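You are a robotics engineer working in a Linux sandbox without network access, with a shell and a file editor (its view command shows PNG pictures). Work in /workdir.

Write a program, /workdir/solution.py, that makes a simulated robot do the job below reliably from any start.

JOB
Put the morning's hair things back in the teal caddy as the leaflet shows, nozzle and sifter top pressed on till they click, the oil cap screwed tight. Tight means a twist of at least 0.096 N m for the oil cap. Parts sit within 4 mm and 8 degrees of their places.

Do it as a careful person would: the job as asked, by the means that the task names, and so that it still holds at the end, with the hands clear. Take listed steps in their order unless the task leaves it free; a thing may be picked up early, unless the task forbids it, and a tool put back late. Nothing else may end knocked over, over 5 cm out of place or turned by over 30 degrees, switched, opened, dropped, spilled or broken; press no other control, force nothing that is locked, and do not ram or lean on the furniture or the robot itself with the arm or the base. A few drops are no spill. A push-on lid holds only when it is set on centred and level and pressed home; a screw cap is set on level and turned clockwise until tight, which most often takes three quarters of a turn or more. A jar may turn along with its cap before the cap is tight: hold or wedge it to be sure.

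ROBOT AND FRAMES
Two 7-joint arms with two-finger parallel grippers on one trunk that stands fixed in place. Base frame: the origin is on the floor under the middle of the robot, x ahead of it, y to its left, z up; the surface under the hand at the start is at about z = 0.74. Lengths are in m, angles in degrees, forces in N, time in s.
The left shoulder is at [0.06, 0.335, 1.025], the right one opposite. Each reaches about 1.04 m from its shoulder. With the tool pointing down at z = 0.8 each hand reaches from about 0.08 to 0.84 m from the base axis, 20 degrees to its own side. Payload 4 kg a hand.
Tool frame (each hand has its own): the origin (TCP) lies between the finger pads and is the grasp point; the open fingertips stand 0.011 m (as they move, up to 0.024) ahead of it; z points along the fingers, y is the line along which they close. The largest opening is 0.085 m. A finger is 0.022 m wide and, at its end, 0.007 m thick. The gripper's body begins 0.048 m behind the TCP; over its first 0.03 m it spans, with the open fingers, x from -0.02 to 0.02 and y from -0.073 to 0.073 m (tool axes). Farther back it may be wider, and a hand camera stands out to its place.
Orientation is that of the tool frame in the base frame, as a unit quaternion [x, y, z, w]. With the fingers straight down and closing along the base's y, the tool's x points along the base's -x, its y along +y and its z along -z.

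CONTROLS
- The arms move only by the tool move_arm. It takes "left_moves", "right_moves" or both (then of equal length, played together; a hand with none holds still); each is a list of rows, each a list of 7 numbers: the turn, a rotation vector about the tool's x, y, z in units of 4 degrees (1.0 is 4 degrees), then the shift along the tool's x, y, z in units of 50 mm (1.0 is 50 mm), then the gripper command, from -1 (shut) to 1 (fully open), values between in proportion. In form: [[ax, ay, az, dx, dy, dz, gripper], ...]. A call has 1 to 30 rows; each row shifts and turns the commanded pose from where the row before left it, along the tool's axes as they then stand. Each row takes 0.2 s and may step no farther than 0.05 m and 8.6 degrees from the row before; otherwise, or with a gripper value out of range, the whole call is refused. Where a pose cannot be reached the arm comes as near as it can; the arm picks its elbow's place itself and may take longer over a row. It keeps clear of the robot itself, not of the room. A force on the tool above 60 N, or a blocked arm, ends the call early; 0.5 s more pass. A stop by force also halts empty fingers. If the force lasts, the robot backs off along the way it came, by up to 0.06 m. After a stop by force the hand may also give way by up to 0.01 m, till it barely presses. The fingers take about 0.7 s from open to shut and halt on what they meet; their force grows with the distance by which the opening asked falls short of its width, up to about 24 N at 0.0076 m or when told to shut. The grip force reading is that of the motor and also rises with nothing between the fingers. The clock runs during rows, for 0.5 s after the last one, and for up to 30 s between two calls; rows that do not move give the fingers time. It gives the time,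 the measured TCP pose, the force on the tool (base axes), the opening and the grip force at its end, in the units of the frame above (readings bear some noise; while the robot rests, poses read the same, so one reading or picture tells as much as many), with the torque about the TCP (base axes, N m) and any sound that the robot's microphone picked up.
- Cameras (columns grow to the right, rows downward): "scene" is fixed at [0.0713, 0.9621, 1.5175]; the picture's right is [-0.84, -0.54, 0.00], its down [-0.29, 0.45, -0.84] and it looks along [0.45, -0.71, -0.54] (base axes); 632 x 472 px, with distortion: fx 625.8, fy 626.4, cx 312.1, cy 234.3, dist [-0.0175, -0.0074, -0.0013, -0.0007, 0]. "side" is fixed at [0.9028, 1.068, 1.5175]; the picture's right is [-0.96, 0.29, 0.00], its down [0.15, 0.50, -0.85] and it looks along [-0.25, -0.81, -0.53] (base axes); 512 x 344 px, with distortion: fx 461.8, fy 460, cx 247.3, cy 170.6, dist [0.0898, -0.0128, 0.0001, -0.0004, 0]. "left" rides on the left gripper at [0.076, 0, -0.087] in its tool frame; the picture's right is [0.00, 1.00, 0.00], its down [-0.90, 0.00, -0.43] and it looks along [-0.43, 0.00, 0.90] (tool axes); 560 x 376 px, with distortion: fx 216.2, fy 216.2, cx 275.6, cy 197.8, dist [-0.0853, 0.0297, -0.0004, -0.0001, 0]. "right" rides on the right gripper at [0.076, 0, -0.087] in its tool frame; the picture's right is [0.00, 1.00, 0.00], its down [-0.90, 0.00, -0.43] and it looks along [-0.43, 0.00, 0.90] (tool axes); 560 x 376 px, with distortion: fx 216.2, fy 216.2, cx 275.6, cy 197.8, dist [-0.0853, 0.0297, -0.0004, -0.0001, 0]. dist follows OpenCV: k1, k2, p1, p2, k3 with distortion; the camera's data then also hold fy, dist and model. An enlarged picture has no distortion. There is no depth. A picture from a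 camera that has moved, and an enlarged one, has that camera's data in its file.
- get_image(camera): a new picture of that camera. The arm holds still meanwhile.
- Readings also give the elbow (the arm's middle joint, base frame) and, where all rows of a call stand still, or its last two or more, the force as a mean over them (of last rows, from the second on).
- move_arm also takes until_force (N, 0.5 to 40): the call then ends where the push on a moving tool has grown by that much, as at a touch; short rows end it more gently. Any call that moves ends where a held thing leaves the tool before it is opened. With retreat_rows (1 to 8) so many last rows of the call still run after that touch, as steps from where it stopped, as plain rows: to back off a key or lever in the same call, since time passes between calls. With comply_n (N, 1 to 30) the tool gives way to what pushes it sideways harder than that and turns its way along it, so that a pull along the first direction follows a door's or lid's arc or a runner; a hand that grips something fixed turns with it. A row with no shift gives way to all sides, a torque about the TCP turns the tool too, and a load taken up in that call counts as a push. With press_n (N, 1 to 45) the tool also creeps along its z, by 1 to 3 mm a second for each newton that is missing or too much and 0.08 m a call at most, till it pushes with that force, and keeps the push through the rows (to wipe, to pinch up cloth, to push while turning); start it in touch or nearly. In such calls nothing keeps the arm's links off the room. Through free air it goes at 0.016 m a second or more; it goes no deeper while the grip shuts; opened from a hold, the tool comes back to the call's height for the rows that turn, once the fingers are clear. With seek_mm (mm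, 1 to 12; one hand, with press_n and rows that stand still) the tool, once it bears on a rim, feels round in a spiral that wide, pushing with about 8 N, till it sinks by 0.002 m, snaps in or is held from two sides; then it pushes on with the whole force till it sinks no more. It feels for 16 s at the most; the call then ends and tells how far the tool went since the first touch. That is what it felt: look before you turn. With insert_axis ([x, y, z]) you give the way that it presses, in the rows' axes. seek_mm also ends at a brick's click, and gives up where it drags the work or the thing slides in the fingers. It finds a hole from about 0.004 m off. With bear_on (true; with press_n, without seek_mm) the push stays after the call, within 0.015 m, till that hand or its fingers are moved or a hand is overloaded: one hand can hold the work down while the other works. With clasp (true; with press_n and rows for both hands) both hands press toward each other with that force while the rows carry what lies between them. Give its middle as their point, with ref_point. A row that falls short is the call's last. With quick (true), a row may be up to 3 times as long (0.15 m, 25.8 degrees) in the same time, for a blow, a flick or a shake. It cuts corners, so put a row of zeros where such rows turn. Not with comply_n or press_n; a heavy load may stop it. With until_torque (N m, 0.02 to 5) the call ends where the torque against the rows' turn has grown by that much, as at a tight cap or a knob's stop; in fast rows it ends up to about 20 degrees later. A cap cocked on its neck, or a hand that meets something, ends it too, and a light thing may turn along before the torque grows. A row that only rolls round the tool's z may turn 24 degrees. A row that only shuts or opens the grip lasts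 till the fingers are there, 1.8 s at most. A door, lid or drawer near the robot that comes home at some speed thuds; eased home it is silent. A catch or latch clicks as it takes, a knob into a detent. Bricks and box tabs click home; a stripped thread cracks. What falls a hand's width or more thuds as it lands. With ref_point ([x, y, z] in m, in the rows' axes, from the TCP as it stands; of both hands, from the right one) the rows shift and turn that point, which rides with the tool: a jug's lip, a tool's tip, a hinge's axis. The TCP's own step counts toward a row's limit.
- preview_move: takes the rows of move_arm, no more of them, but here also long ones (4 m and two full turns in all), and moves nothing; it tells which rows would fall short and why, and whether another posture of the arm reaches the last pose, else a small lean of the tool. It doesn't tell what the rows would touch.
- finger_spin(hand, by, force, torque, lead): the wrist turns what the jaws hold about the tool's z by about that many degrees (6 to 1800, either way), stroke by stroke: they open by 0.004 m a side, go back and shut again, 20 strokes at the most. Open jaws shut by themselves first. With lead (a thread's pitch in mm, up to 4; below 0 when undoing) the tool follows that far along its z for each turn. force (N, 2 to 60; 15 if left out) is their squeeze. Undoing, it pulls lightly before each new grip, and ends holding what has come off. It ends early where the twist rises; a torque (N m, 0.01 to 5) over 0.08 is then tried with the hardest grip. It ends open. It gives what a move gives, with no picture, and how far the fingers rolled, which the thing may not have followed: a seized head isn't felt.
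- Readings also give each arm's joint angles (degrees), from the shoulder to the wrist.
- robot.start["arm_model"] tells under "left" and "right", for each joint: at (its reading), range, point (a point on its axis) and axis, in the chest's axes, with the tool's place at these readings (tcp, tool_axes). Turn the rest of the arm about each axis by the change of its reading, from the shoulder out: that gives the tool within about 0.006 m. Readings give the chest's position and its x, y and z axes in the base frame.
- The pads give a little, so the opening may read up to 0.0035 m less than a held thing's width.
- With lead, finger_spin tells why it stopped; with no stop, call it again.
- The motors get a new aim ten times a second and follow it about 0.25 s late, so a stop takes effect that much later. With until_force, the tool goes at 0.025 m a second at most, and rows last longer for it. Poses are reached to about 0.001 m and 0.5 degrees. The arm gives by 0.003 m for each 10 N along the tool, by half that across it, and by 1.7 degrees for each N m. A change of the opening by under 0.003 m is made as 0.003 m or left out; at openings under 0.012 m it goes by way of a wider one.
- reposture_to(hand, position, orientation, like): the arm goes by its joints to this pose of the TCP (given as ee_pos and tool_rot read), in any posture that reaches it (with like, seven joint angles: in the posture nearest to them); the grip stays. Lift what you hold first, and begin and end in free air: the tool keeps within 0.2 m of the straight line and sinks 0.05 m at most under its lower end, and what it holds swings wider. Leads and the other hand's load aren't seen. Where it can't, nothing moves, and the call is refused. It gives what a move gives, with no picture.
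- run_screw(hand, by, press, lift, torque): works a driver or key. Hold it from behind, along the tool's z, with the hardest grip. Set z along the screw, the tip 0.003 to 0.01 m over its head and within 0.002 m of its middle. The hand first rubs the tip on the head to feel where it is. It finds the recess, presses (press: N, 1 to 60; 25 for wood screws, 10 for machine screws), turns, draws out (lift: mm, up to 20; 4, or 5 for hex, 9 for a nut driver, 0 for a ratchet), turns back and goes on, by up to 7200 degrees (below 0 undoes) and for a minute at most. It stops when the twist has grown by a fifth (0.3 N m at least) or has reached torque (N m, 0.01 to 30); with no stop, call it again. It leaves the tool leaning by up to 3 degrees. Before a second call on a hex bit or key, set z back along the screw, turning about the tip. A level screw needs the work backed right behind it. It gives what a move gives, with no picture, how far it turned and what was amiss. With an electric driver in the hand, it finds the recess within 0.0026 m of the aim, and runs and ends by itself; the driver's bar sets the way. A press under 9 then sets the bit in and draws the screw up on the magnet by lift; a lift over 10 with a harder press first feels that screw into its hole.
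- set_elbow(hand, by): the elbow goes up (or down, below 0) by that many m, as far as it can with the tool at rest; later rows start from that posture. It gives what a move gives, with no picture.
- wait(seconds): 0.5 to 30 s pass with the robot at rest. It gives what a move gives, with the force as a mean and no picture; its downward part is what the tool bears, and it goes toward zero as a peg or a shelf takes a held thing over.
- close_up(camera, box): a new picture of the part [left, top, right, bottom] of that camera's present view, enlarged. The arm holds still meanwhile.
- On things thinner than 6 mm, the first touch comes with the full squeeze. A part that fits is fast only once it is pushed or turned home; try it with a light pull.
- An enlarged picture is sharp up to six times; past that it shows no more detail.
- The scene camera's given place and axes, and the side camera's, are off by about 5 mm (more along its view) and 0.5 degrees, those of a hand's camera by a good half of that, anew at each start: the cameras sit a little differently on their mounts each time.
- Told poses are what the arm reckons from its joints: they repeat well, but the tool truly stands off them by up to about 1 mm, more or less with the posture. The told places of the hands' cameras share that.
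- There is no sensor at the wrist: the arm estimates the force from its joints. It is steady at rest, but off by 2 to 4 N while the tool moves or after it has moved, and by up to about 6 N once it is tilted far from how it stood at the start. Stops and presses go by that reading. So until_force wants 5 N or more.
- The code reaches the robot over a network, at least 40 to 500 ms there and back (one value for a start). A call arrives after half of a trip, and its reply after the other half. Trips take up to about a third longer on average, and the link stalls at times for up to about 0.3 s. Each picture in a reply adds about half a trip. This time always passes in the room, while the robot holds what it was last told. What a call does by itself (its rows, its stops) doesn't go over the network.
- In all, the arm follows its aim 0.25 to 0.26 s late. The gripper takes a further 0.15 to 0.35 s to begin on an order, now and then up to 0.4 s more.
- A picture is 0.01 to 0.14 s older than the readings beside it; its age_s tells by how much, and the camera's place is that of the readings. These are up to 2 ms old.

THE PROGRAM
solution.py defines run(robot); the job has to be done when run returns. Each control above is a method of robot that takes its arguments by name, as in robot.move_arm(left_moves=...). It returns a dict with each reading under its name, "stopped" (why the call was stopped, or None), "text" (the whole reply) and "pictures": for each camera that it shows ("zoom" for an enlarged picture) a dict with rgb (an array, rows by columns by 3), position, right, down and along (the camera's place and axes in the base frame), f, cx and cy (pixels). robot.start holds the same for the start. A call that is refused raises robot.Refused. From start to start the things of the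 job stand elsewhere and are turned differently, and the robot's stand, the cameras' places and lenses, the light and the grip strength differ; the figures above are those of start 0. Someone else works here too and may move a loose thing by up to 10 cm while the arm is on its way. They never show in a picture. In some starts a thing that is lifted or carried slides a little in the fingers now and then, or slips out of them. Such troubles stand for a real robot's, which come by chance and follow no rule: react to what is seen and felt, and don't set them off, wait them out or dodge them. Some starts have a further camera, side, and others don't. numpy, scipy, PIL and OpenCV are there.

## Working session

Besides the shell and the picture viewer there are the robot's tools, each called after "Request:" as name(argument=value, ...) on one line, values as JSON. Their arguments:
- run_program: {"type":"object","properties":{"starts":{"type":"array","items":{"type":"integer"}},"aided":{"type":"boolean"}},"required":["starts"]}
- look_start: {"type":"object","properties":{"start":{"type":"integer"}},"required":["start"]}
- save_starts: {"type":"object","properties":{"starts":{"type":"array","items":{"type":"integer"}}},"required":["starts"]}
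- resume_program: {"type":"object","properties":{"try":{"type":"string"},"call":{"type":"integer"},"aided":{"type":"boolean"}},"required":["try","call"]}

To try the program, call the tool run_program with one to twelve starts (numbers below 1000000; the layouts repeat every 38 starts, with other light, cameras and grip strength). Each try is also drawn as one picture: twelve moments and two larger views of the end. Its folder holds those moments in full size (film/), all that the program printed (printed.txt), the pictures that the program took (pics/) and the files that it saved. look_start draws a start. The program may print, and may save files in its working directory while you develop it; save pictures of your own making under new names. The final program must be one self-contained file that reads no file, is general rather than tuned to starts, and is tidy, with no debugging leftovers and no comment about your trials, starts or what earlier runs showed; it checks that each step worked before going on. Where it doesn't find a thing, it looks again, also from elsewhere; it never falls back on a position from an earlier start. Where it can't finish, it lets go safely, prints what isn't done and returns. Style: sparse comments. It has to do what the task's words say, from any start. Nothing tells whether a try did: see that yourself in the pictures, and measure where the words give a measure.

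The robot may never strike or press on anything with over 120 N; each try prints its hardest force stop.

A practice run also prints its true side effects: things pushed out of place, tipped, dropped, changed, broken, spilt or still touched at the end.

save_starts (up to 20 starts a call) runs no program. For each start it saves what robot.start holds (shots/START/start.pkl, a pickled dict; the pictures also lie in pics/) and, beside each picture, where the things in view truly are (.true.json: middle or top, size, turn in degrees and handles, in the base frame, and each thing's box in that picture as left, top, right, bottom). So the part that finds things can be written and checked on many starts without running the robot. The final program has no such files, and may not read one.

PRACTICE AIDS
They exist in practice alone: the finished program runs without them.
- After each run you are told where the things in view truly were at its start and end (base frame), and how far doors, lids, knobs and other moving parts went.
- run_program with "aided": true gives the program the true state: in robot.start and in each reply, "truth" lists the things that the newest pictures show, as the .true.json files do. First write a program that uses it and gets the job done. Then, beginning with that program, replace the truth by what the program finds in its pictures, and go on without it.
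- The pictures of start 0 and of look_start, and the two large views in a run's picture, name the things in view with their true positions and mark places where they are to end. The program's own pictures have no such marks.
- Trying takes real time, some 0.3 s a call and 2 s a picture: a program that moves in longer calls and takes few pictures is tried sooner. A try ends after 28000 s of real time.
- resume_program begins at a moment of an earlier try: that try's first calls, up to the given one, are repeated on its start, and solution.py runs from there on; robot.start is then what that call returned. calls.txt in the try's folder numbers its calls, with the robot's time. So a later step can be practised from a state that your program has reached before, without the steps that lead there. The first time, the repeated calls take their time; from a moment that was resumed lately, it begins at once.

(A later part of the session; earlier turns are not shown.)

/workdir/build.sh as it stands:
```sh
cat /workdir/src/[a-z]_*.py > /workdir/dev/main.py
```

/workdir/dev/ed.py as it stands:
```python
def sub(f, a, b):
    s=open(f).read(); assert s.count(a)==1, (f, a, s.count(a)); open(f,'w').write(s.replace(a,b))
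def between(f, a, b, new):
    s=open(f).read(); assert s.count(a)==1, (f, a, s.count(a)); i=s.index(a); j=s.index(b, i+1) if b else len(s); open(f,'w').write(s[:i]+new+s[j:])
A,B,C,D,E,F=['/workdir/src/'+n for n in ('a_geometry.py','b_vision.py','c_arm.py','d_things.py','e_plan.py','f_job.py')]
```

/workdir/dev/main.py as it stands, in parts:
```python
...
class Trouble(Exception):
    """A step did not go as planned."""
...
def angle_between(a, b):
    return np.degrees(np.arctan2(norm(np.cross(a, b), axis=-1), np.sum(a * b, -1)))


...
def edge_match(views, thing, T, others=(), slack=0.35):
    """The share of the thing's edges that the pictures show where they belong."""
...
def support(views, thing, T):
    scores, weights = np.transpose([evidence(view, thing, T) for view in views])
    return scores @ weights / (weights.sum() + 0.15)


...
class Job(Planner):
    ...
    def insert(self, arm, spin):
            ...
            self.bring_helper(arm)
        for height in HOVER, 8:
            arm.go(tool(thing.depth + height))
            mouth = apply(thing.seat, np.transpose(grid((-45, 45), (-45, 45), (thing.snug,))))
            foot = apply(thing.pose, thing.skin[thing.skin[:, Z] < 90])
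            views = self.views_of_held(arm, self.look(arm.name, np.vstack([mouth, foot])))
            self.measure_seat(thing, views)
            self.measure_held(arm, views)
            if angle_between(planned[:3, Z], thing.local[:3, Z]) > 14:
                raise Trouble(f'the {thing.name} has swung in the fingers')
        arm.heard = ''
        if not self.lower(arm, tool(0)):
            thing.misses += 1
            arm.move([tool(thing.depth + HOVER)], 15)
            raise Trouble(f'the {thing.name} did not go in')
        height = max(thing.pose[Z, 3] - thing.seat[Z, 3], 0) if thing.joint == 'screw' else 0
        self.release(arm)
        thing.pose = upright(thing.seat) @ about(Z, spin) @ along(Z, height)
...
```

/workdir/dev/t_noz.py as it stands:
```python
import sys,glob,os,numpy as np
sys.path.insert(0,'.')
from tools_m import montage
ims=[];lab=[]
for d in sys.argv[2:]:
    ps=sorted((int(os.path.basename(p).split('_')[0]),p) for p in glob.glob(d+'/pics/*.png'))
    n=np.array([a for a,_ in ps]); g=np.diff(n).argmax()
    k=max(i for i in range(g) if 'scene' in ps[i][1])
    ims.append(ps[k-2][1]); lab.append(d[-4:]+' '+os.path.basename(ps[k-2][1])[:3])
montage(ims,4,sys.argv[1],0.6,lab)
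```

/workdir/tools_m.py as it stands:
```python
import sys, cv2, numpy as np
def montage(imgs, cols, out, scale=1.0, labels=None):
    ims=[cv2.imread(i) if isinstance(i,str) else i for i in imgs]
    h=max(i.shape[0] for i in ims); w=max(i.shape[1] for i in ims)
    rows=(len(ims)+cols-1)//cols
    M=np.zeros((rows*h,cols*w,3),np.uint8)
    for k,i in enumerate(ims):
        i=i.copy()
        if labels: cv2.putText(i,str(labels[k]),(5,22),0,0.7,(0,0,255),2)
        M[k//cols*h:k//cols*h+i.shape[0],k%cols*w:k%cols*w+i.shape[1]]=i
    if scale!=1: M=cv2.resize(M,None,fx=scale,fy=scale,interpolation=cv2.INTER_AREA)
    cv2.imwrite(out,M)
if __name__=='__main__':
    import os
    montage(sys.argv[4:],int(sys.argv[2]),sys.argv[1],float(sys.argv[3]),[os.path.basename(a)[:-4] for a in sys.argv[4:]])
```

```bash
cd /workdir; PYTHONPATH=dev:$PYTHONPATH python - <<'E'
from ed import *
sub(F,'''            if angle_between(planned[:3, Z], thing.local[:3, Z]) > 14:
''','''            if support(views, thing, thing.pose) < 0.3 and edge_match(views, thing, thing.pose) < 0.45:
                thing.lost = True
                raise Trouble(f'the {thing.name} is not held as it was thought to be')
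            if angle_between(planned[:3, Z], thing.local[:3, Z]) > 14:
''')
E
sh build.sh; awk 'length>120' dev/main.py; cp dev/main.py solution.py; cp dev/main.py dev/v8.py; python -c "import solution"; diff dev/v7.py solution.py
```

```text
1189c1189
<         """Go to a pose through free air, with the other arm out of the way."""
---
>         """Go to a pose through free air, with the other arm out of the way unless it holds something."""
1194c1194
<         if arm.away > 20:
---
>         if arm.away > 20 and not arm.held:
1368c1368,1370
<         for thing in self.caddy, *self.items:
---
>         if edge_match(views, self.caddy, self.caddy.pose, self.around(self.caddy), slack=1) < 0.45:
>             self.measure_caddy()
>         for thing in self.items:
1528a1531,1533
>         swung = max(arm.pose @ about(Y, np.arange(-80, 81, 5)) @ thing.local, key=lambda T: support(views, thing, T))
>         if support(views, thing, swung) > support(views, thing, before) + 0.1:
>             starts += [(swung, 4, 0.1)]
1536c1541
<         """Follow the caddy if it has been pushed a little; returns the pictures."""
---
>         """Follow the caddy if it has been pushed; returns the pictures."""
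1539c1544,1545
<         trials = [(caddy.pose, (s, s, 0.3, 0.01, 0.01, s / 2), handicap) for s, handicap in ((2, 0), (7, 0.03))]
---
>         starts = (caddy.pose, 2, 0), (caddy.pose, 7, 0.03), (climb(views, caddy, caddy.pose, (20, 8, 3))[1], 6, 0.1)
>         trials = [(T, (s, s, 0.3, 0.01, 0.01, s / 2), handicap) for T, s, handicap in starts]
1704a1711
>         planned = thing.local
1714a1722,1726
>             if support(views, thing, thing.pose) < 0.3 and edge_match(views, thing, thing.pose) < 0.45:
>                 thing.lost = True
>                 raise Trouble(f'the {thing.name} is not held as it was thought to be')
>             if angle_between(planned[:3, Z], thing.local[:3, Z]) > 14:
>                 raise Trouble(f'the {thing.name} has swung in the fingers')
```

Request:
run_program(starts=[2063,2064,2065,2066,2067,2068,2069,2070,2071,2072,2073,2074])

```text
start 2063: the program ran to its end; ended at 547 s after 413 calls; force stops 0; side effects: none; picture: runs/066_start2063/film.png
truly, at the start (base frame, m): hair care caddy middle [0.698, 0.246, 0.774], turned -91.0 degrees; coconut oil bottle middle [0.613, -0.028, 0.794], turned -90.0 degrees; powder shaker middle [0.454, 0.07, 0.798], turned -98.0 degrees; hair band jar middle [0.715, 0.059, 0.769], turned 61.0 degrees; small hairbrush middle [0.566, -0.145, 0.752], turned -80.0 degrees; wide-tooth comb middle [0.638, 0.484, 0.759], turned -80.0 degrees; dripper nozzle middle [0.596, 0.031, 0.754], turned -31.0 degrees; oil cap middle [0.53, 0.361, 0.762], turned -1.0 degrees; sifter top middle [0.722, -0.252, 0.75], turned 33.0 degrees; wooden rest middle [0.641, 0.462, 0.748], turned -80.0 degrees
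truly, at the end (base frame, m): hair care caddy middle [0.698, 0.246, 0.774], turned -92.0 degrees; coconut oil bottle middle [0.67, 0.329, 0.808], turned -93.0 degrees; powder shaker middle [0.666, 0.165, 0.812], turned -93.0 degrees; hair band jar middle [0.665, 0.247, 0.783], turned 44.0 degrees; small hairbrush middle [0.736, 0.29, 0.839], turned -92.0 degrees; wide-tooth comb middle [0.739, 0.189, 0.841], turned -92.0 degrees; dripper nozzle middle [0.67, 0.329, 0.869], turned -4.0 degrees; oil cap middle [0.67, 0.329, 0.867], turned -18.0 degrees; sifter top middle [0.666, 0.165, 0.869], turned 121.0 degrees
Everything is back in the caddy.

start 2064: the program ran to its end; ended at 551 s after 381 calls; force stops 0; side effects: none; picture: runs/066_start2064/film.png
truly, at the start (base frame, m): hair care caddy middle [0.496, 0.036, 0.774], turned 130.0 degrees; coconut oil bottle middle [0.663, 0.072, 0.794], turned 1.0 degrees; powder shaker middle [0.733, 0.125, 0.798], turned 19.0 degrees; hair band jar middle [0.714, -0.148, 0.769], turned 81.0 degrees; small hairbrush middle [0.733, -0.257, 0.752], turned -77.0 degrees; wide-tooth comb middle [0.708, 0.344, 0.759], turned -94.0 degrees; dripper nozzle middle [0.575, 0.289, 0.754], turned 162.0 degrees; oil cap middle [0.569, 0.232, 0.762], turned 179.0 degrees; sifter top middle [0.569, -0.213, 0.75], turned -40.0 degrees; wooden rest middle [0.705, 0.321, 0.748], turned -94.0 degrees; medium heated roller middle [0.588, 0.51, 0.771], turned 90.0 degrees; large heated roller middle [0.658, 0.51, 0.771], turned 90.0 degrees; heater lead middle [0.681, 0.475, 0.743]; large heated roller middle [0.588, 0.58, 0.771], turned 90.0 degrees; small heated roller middle [0.728, 0.51, 0.771],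 turned 90.0 degrees
truly, at the end (base frame, m): hair care caddy middle [0.496, 0.035, 0.774], turned 130.0 degrees; coconut oil bottle middle [0.572, -0.009, 0.808], turned -52.0 degrees; powder shaker middle [0.467, 0.118, 0.812], turned 131.0 degrees; hair band jar middle [0.522, 0.057, 0.783], turned 121.0 degrees; small hairbrush middle [0.497, -0.024, 0.839], turned 129.0 degrees; wide-tooth comb middle [0.429, 0.05, 0.841], turned 129.0 degrees; oil cap middle [0.572, -0.009, 0.867], turned 172.0 degrees; sifter top middle [0.467, 0.118, 0.869], turned 16.0 degrees
Everything is back in the caddy.

start 2065: the program ran to its end; ended at 536 s after 392 calls; force stops 0; side effects: none; picture: runs/066_start2065/film.png
truly, at the start (base frame, m): hair care caddy middle [0.485, -0.092, 0.774], turned 42.0 degrees; coconut oil bottle middle [0.515, 0.119, 0.794], turned 104.0 degrees; powder shaker middle [0.714, -0.042, 0.798], turned -162.0 degrees; hair band jar middle [0.52, -0.295, 0.769], turned 94.0 degrees; small hairbrush middle [0.672, -0.362, 0.752], turned -81.0 degrees; wide-tooth comb middle [0.657, 0.231, 0.759], turned -86.0 degrees; dripper nozzle middle [0.731, 0.189, 0.76], turned 161.0 degrees; oil cap middle [0.429, 0.095, 0.762], turned -91.0 degrees; sifter top middle [0.619, -0.452, 0.75], turned 150.0 degrees; wooden rest middle [0.658, 0.208, 0.748], turned -86.0 degrees; caddy leaflet middle [0.879, -0.012, 0.873], turned -90.0 degrees; medium heated roller middle [0.538, 0.41, 0.771], turned 90.0 degrees; heater lead middle [0.631, 0.375, 0.743]; large heated roller middle [0.608, 0.41, 0.771], turned 90.0 degrees; small heated roller middle [0.678, 0.41, 0.771], turned 90.0 degrees; large heated roller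 middle [0.538, 0.48, 0.771], turned 90.0 degrees
truly, at the end (base frame, m): hair care caddy middle [0.485, -0.092, 0.774], turned 42.0 degrees; coconut oil bottle middle [0.445, -0.17, 0.808], turned 40.0 degrees; powder shaker middle [0.565, -0.059, 0.812], turned 41.0 degrees; hair band jar middle [0.507, -0.118, 0.783], turned -179.0 degrees; small hairbrush middle [0.426, -0.095, 0.839], turned 41.0 degrees; wide-tooth comb middle [0.499, -0.023, 0.841], turned 42.0 degrees; dripper nozzle middle [0.445, -0.17, 0.869], turned 127.0 degrees; oil cap middle [0.445, -0.17, 0.867], turned -112.0 degrees; sifter top middle [0.565, -0.059, 0.869], turned -152.0 degrees; medium heated roller middle [0.538, 0.41, 0.771], turned 90.0 degrees
Everything is back in the caddy.

start 2066: the program ran to its end; ended at 704 s after 412 calls; force stops 0; side effects: none; picture: runs/066_start2066/film.png
truly, at the start (base frame, m): hair care caddy middle [0.583, 0.029, 0.774], turned -92.0 degrees; coconut oil bottle middle [0.702, -0.004, 0.794], turned 134.0 degrees; powder shaker middle [0.565, -0.338, 0.798], turned -93.0 degrees; hair band jar middle [0.435, -0.129, 0.769], turned -7.0 degrees; small hairbrush middle [0.552, -0.252, 0.752], turned -91.0 degrees; wide-tooth comb middle [0.566, 0.266, 0.759], turned -81.0 degrees; dripper nozzle middle [0.69, 0.082, 0.754], turned -3.0 degrees; oil cap middle [0.359, 0.157, 0.762], turned -30.0 degrees; sifter top middle [0.439, 0.03, 0.75], turned 17.0 degrees; wooden rest middle [0.569, 0.243, 0.748], turned -81.0 degrees; medium heated roller middle [0.538, 0.51, 0.771], turned 90.0 degrees; caddy leaflet middle [0.859, 0.011, 0.873], turned -89.0 degrees; heater lead middle [0.631, 0.475,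 0.743]; large heated roller middle [0.608, 0.51, 0.771], turned 90.0 degrees
truly, at the end (base frame, m): hair care caddy middle [0.586, 0.029, 0.774], turned -94.0 degrees; coconut oil bottle middle [0.561, 0.113, 0.808], turned 85.0 degrees; powder shaker middle [0.55, -0.05, 0.812], turned -94.0 degrees; hair band jar middle [0.551, 0.031, 0.783], turned 4.0 degrees; small hairbrush middle [0.626, 0.072, 0.839], turned -94.0 degrees; wide-tooth comb middle [0.624, -0.028, 0.841], turned -94.0 degrees; oil cap middle [0.561, 0.113, 0.867], turned -21.0 degrees; sifter top middle [0.55, -0.05, 0.869], turned 12.0 degrees
Trouble: the fingers did not close on the hairbrush.
Everything is back in the caddy.

start 2067: the program ran to its end; ended at 589 s after 437 calls; force stops 0; side effects: none; picture: runs/066_start2067/film.png
truly, at the start (base frame, m): hair care caddy middle [0.559, 0.013, 0.774], turned 6.0 degrees; coconut oil bottle middle [0.778, 0.153, 0.794], turned 88.0 degrees; powder shaker middle [0.763, -0.351, 0.798], turned 125.0 degrees; hair band jar middle [0.807, -0.146, 0.769], turned -5.0 degrees; small hairbrush middle [0.673, -0.163, 0.752], turned -60.0 degrees; wide-tooth comb middle [0.615, 0.376, 0.759], turned -95.0 degrees; dripper nozzle middle [0.728, 0.174, 0.754], turned -85.0 degrees; oil cap middle [0.676, 0.137, 0.762], turned 15.0 degrees; sifter top middle [0.515, -0.136, 0.75], turned -93.0 degrees; wooden rest middle [0.612, 0.353, 0.748], turned -95.0 degrees; medium heated roller middle [0.638, 0.51, 0.771], turned 90.0 degrees
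truly, at the end (base frame, m): hair care caddy middle [0.559, 0.013, 0.774], turned 6.0 degrees; coconut oil bottle middle [0.481, -0.026, 0.808], turned 4.0 degrees; powder shaker middle [0.645, -0.008, 0.812], turned 6.0 degrees; hair band jar middle [0.564, -0.022, 0.783], turned 16.0 degrees; small hairbrush middle [0.51, 0.044, 0.839], turned 4.0 degrees; wide-tooth comb middle [0.609, 0.06, 0.841], turned 6.0 degrees; dripper nozzle middle [0.481, -0.026, 0.869], turned -109.0 degrees; oil cap middle [0.481, -0.026, 0.867], turned 3.0 degrees; sifter top middle [0.645, -0.008, 0.869], turned -73.0 degrees
Trouble: the nozzle is not where it was thought to be.
Everything is back in the caddy.

start 2068: the program ran to its end; ended at 655 s after 380 calls; force stops 0; side effects: none; picture: runs/066_start2068/film.png
truly, at the start (base frame, m): hair care caddy middle [0.629, 0.111, 0.774], turned -94.0 degrees; coconut oil bottle middle [0.631, 0.292, 0.794], turned 29.0 degrees; powder shaker middle [0.758, 0.068, 0.798], turned -63.0 degrees; hair band jar middle [0.745, -0.143, 0.769], turned -176.0 degrees; small hairbrush middle [0.601, -0.167, 0.752], turned -71.0 degrees; wide-tooth comb middle [0.649, 0.429, 0.759], turned -88.0 degrees; dripper nozzle middle [0.395, 0.251, 0.754], turned 119.0 degrees; oil cap middle [0.494, 0.042, 0.762], turned 161.0 degrees; sifter top middle [0.496, 0.205, 0.75], turned -67.0 degrees; wooden rest middle [0.649, 0.406, 0.748], turned -88.0 degrees; medium heated roller middle [0.588, 0.56, 0.771], turned 90.0 degrees; large heated roller middle [0.658, 0.56, 0.771], turned 90.0 degrees; heater lead middle [0.681, 0.525, 0.743]
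truly, at the end (base frame, m): hair care caddy middle [0.629, 0.111, 0.774], turned -94.0 degrees; coconut oil bottle middle [0.605, 0.195, 0.808], turned -97.0 degrees; powder shaker middle [0.593, 0.032, 0.812], turned -96.0 degrees; hair band jar middle [0.596, 0.115, 0.783], turned -90.0 degrees; small hairbrush middle [0.67, 0.154, 0.839], turned -95.0 degrees; wide-tooth comb middle [0.666, 0.052, 0.841], turned -94.0 degrees; dripper nozzle middle [0.605, 0.195, 0.869], turned 128.0 degrees; oil cap middle [0.605, 0.195, 0.867], turned -175.0 degrees; sifter top middle [0.593, 0.032, 0.869], turned -74.0 degrees
Everything is back in the caddy.

start 2069: the program ran to its end; ended at 606 s after 413 calls; force stops 0; side effects: none; picture: runs/066_start2069/film.png
truly, at the start (base frame, m): hair care caddy middle [0.538, 0.156, 0.774], turned -56.0 degrees; coconut oil bottle middle [0.721, 0.225, 0.794], turned 165.0 degrees; powder shaker middle [0.472, -0.127, 0.798], turned -17.0 degrees; hair band jar middle [0.74, -0.313, 0.769], turned 174.0 degrees; small hairbrush middle [0.679, -0.226, 0.752], turned -92.0 degrees; wide-tooth comb middle [0.667, 0.404, 0.759], turned -94.0 degrees; dripper nozzle middle [0.732, 0.292, 0.754], turned 66.0 degrees; oil cap middle [0.495, 0.361, 0.762], turned 170.0 degrees; sifter top middle [0.589, -0.126, 0.75], turned 117.0 degrees; wooden rest middle [0.665, 0.381, 0.748], turned -94.0 degrees; caddy leaflet middle [0.875, 0.076, 0.873], turned -92.0 degrees; medium heated roller middle [0.538, 0.56, 0.771], turned 90.0 degrees
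truly, at the end (base frame, m): hair care caddy middle [0.538, 0.156, 0.774], turned -56.0 degrees; coconut oil bottle middle [0.467, 0.208, 0.808], turned 123.0 degrees; powder shaker middle [0.559, 0.072, 0.812], turned -55.0 degrees; hair band jar middle [0.51, 0.137, 0.783], turned 133.0 degrees; small hairbrush middle [0.544, 0.215, 0.839], turned -58.0 degrees; wide-tooth comb middle [0.604, 0.135, 0.841], turned -55.0 degrees; dripper nozzle middle [0.467, 0.208, 0.869], turned 45.0 degrees; oil cap middle [0.467, 0.208, 0.867], turned 127.0 degrees; sifter top middle [0.559, 0.072, 0.869], turned 154.0 degrees
Everything is back in the caddy.

start 2070: the program ran to its end; ended at 734 s after 458 calls; force stops 0; side effects: none; picture: runs/066_start2070/film.png
truly, at the start (base frame, m): hair care caddy middle [0.66, -0.047, 0.774], turned 97.0 degrees; coconut oil bottle middle [0.512, 0.031, 0.794], turned 53.0 degrees; powder shaker middle [0.782, 0.065, 0.798], turned 95.0 degrees; hair band jar middle [0.482, -0.053, 0.769], turned 165.0 degrees; small hairbrush middle [0.656, -0.341, 0.752], turned -98.0 degrees; wide-tooth comb middle [0.67, 0.25, 0.759], turned -123.0 degrees; dripper nozzle middle [0.517, -0.123, 0.754], turned -59.0 degrees; oil cap middle [0.791, -0.041, 0.762], turned 15.0 degrees; sifter top middle [0.747, -0.466, 0.75], turned -10.0 degrees; wooden rest middle [0.657, 0.231, 0.748], turned -123.0 degrees; medium heated roller middle [0.638, 0.46, 0.771], turned 90.0 degrees
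truly, at the end (base frame, m): hair care caddy middle [0.66, -0.047, 0.774], turned 96.0 degrees; coconut oil bottle middle [0.699, -0.125, 0.808], turned -85.0 degrees; powder shaker middle [0.681, 0.037, 0.812], turned 92.0 degrees; hair band jar middle [0.694, -0.044, 0.783], turned 142.0 degrees; small hairbrush middle [0.628, -0.096, 0.839], turned 97.0 degrees; wide-tooth comb middle [0.611, 0.004, 0.841], turned 96.0 degrees; dripper nozzle middle [0.699, -0.125, 0.869], turned -113.0 degrees; oil cap middle [0.699, -0.125, 0.867], turned 5.0 degrees; sifter top middle [0.681, 0.037, 0.869], turned -4.0 degrees
Everything is back in the caddy.

start 2071: the program ran to its end; ended at 711 s after 445 calls; force stops 0; side effects: none; picture: runs/066_start2071/film.png
truly, at the start (base frame, m): hair care caddy middle [0.653, -0.026, 0.774], turned 146.0 degrees; coconut oil bottle middle [0.434, -0.056, 0.794], turned 51.0 degrees; powder shaker middle [0.603, -0.284, 0.798], turned 104.0 degrees; hair band jar middle [0.757, -0.378, 0.769], turned 111.0 degrees; small hairbrush middle [0.602, -0.398, 0.752], turned -89.0 degrees; wide-tooth comb middle [0.574, 0.287, 0.759], turned -92.0 degrees; dripper nozzle middle [0.533, 0.17, 0.754], turned -34.0 degrees; oil cap middle [0.393, 0.1, 0.762], turned 130.0 degrees; sifter top middle [0.457, -0.232, 0.75], turned 175.0 degrees; wooden rest middle [0.573, 0.264, 0.748], turned -92.0 degrees; medium heated roller middle [0.588, 0.41, 0.771], turned 90.0 degrees; large heated roller middle [0.658, 0.41, 0.771], turned 90.0 degrees; heater lead middle [0.681, 0.375, 0.743]; small heated roller middle [0.728, 0.41, 0.771], turned 90.0 degrees; large heated roller middle [0.588, 0.48,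 0.771], turned 90.0 degrees; small heated roller middle [0.658, 0.48, 0.771], turned 90.0 degrees
truly, at the end (base frame, m): hair care caddy middle [0.653, -0.027, 0.774], turned 146.0 degrees; coconut oil bottle middle [0.737, -0.048, 0.808], turned -36.0 degrees; powder shaker middle [0.602, 0.044, 0.812], turned 143.0 degrees; hair band jar middle [0.672, 0.002, 0.783], turned 177.0 degrees; small hairbrush middle [0.669, -0.084, 0.839], turned 145.0 degrees; wide-tooth comb middle [0.582, -0.03, 0.841], turned 145.0 degrees; dripper nozzle middle [0.737, -0.048, 0.869], turned -115.0 degrees; oil cap middle [0.737, -0.048, 0.867], turned 64.0 degrees; sifter top middle [0.602, 0.044, 0.869], turned -176.0 degrees
Everything is back in the caddy.

start 2072: the program ran to its end; ended at 658 s after 390 calls; force stops 0; side effects: none; picture: runs/066_start2072/film.png
truly, at the start (base frame, m): hair care caddy middle [0.679, -0.07, 0.774], turned -97.0 degrees; coconut oil bottle middle [0.816, -0.049, 0.794], turned -176.0 degrees; powder shaker middle [0.538, -0.155, 0.798], turned 144.0 degrees; hair band jar middle [0.435, -0.172, 0.769], turned -79.0 degrees; small hairbrush middle [0.753, -0.298, 0.752], turned -104.0 degrees; wide-tooth comb middle [0.592, 0.231, 0.759], turned -90.0 degrees; dripper nozzle middle [0.508, -0.066, 0.754], turned -125.0 degrees; oil cap middle [0.61, 0.102, 0.762], turned 95.0 degrees; sifter top middle [0.53, 0.04, 0.75], turned 45.0 degrees; wooden rest middle [0.591, 0.208, 0.748], turned -90.0 degrees; medium heated roller middle [0.638, 0.46, 0.771], turned 90.0 degrees; heater lead middle [0.731, 0.425, 0.743]; large heated roller middle [0.708, 0.46, 0.771], turned 90.0 degrees
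truly, at the end (base frame, m): hair care caddy middle [0.679, -0.07, 0.774], turned -98.0 degrees; coconut oil bottle middle [0.66, 0.015, 0.808], turned -99.0 degrees; powder shaker middle [0.638, -0.147, 0.812], turned -97.0 degrees; hair band jar middle [0.646, -0.065, 0.783], turned -42.0 degrees; small hairbrush middle [0.722, -0.029, 0.839], turned -98.0 degrees; wide-tooth comb middle [0.714, -0.131, 0.841], turned -98.0 degrees; dripper nozzle middle [0.66, 0.015, 0.87], turned -78.0 degrees; oil cap middle [0.66, 0.015, 0.867], turned 99.0 degrees; sifter top middle [0.638, -0.147, 0.869], turned 8.0 degrees
Everything is back in the caddy.

start 2073: the program ran to its end; ended at 554 s after 416 calls; force stops 0; side effects: none; picture: runs/066_start2073/film.png
truly, at the start (base frame, m): hair care caddy middle [0.56, 0.102, 0.774], turned -83.0 degrees; coconut oil bottle middle [0.691, 0.227, 0.794], turned 111.0 degrees; powder shaker middle [0.688, -0.048, 0.798], turned 86.0 degrees; hair band jar middle [0.564, -0.204, 0.769], turned -47.0 degrees; small hairbrush middle [0.708, -0.191, 0.752], turned -88.0 degrees; wide-tooth comb middle [0.571, 0.382, 0.759], turned -73.0 degrees; dripper nozzle middle [0.43, 0.181, 0.754], turned -50.0 degrees; oil cap middle [0.392, 0.121, 0.762], turned -81.0 degrees; sifter top middle [0.446, -0.083, 0.75], turned 20.0 degrees; wooden rest middle [0.577, 0.36, 0.748], turned -73.0 degrees; medium heated roller middle [0.538, 0.56, 0.771], turned 90.0 degrees; heater lead middle [0.631, 0.525, 0.743]; large heated roller middle [0.608, 0.56, 0.771], turned 90.0 degrees; caddy leaflet middle [0.877, 0.07, 0.873], turned -90.0 degrees; small heated roller middle [0.678, 0.56, 0.771], turned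 90.0 degrees
truly, at the end (base frame, m): hair care caddy middle [0.56, 0.102, 0.774], turned -83.0 degrees; coconut oil bottle middle [0.521, 0.18, 0.808], turned 95.0 degrees; powder shaker middle [0.539, 0.017, 0.812], turned -83.0 degrees; hair band jar middle [0.526, 0.099, 0.783], turned -43.0 degrees; small hairbrush middle [0.592, 0.151, 0.839], turned -84.0 degrees; wide-tooth comb middle [0.608, 0.051, 0.841], turned -83.0 degrees; dripper nozzle middle [0.521, 0.18, 0.869], turned -60.0 degrees; oil cap middle [0.521, 0.18, 0.867], turned -76.0 degrees; sifter top middle [0.539, 0.017, 0.869], turned 42.0 degrees
Everything is back in the caddy.

start 2074: the program ran to its end; ended at 525 s after 391 calls; force stops 0; side effects: none; picture: runs/066_start2074/film.png
truly, at the start (base frame, m): hair care caddy middle [0.644, 0.032, 0.774], turned -88.0 degrees; coconut oil bottle middle [0.512, 0.214, 0.794], turned -52.0 degrees; powder shaker middle [0.694, -0.21, 0.798], turned 160.0 degrees; hair band jar middle [0.503, -0.067, 0.769], turned 87.0 degrees; small hairbrush middle [0.533, -0.228, 0.752], turned -75.0 degrees; wide-tooth comb middle [0.68, 0.33, 0.759], turned -102.0 degrees; dripper nozzle middle [0.694, 0.197, 0.754], turned -134.0 degrees; oil cap middle [0.496, 0.005, 0.762], turned 64.0 degrees; sifter top middle [0.761, -0.016, 0.75], turned -173.0 degrees; wooden rest middle [0.675, 0.308, 0.748], turned -102.0 degrees
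truly, at the end (base frame, m): hair care caddy middle [0.643, 0.032, 0.774], turned -89.0 degrees; coconut oil bottle middle [0.611, 0.113, 0.808], turned -91.0 degrees; powder shaker middle [0.615, -0.05, 0.812], turned -89.0 degrees; hair band jar middle [0.61, 0.031, 0.783], turned 103.0 degrees; small hairbrush middle [0.679, 0.078, 0.839], turned -89.0 degrees; wide-tooth comb middle [0.687, -0.021, 0.841], turned -90.0 degrees; dripper nozzle middle [0.611, 0.113, 0.869], turned -149.0 degrees; oil cap middle [0.611, 0.113, 0.867], turned 78.0 degrees; sifter top middle [0.615, -0.05, 0.869], turned -176.0 degrees
Everything is back in the caddy.
```

```bash
cd /workdir; cat dev/t_end2.py; python dev/t_end2.py <<'E'
2063;698 246 -92;670 329 -93;666 165 -93;665 247;736 290 -92;739 189 -92
2064;496 35 130;572 -9 -52;467 118 131;522 57;497 -24 129;429 50 129
2065;485 -92 42;445 -170 40;565 -59 41;507 -118;426 -95 41;499 -23 42
2066;586 29 -94;561 113 85;550 -50 -94;551 31;626 72 -94;624 -28 -94
2067;559 13 6;481 -26 4;645 -8 6;564 -22;510 44 4;609 60 6
2068;629 111 -94;605 195 -97;593 32 -96;596 115;670 154 -95;666 52 -94
2069;538 156 -56;467 208 123;559 72 -55;510 137;544 215 -58;604 135 -55
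2070;660 -47 96;699 -125 -85;681 37 92;694 -44;628 -96 97;611 4 96
2071;653 -27 146;737 -48 -36;602 44 143;672 2;669 -84 145;582 -30 145
2072;679 -70 -98;660 15 -99;638 -147 -97;646 -65;722 -29 -98;714 -131 -98
2073;560 102 -83;521 180 95;539 17 -83;526 99;592 151 -84;608 51 -83
2074;643 32 -89;611 113 -91;615 -50 -89;610 31;679 78 -89;687 -21 -90
E
python dev/t_noz.py tmp/m.png runs/066_start2064 runs/066_start2066
```

```text
import sys,numpy as np
# rows: start; caddy x y yaw; bottle x y yaw; shaker x y yaw; jar x y; brush x y yaw; comb x y yaw (mm, deg)
seats=[(-82,-30,180),(82,-30,360),(0,-34,0),(-45,37.4,360),(54,42,360)]
for line in sys.stdin:
    g=[list(map(float,p.split())) for p in line.split(';')]
    cx,cy,yaw=g[1]; a=np.radians(yaw); R=np.array([[np.cos(a),np.sin(a)],[-np.sin(a),np.cos(a)]])
    d=[np.linalg.norm(R@(np.array(p[:2])-(cx,cy))-s[:2]) for p,s in zip(g[2:],seats)]
    e=[abs((p[2]-yaw+s[2]/2)%s[2]-s[2]/2) for p,s in zip(g[2:],seats) if s[2]]
    print(int(g[0][0]),'worst %.1f mm %.0f deg'%(max(d),max(e)))
2063 worst 1.8 mm 1 deg
2064 worst 1.2 mm 2 deg
2065 worst 2.6 mm 2 deg
2066 worst 1.1 mm 1 deg
2067 worst 1.9 mm 2 deg
2068 worst 2.5 mm 3 deg
2069 worst 1.0 mm 2 deg
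2070 worst 2.3 mm 4 deg
2071 worst 3.2 mm 3 deg
2072 worst 1.9 mm 1 deg
2073 worst 2.5 mm 2 deg
2074 worst 1.1 mm 2 deg
```

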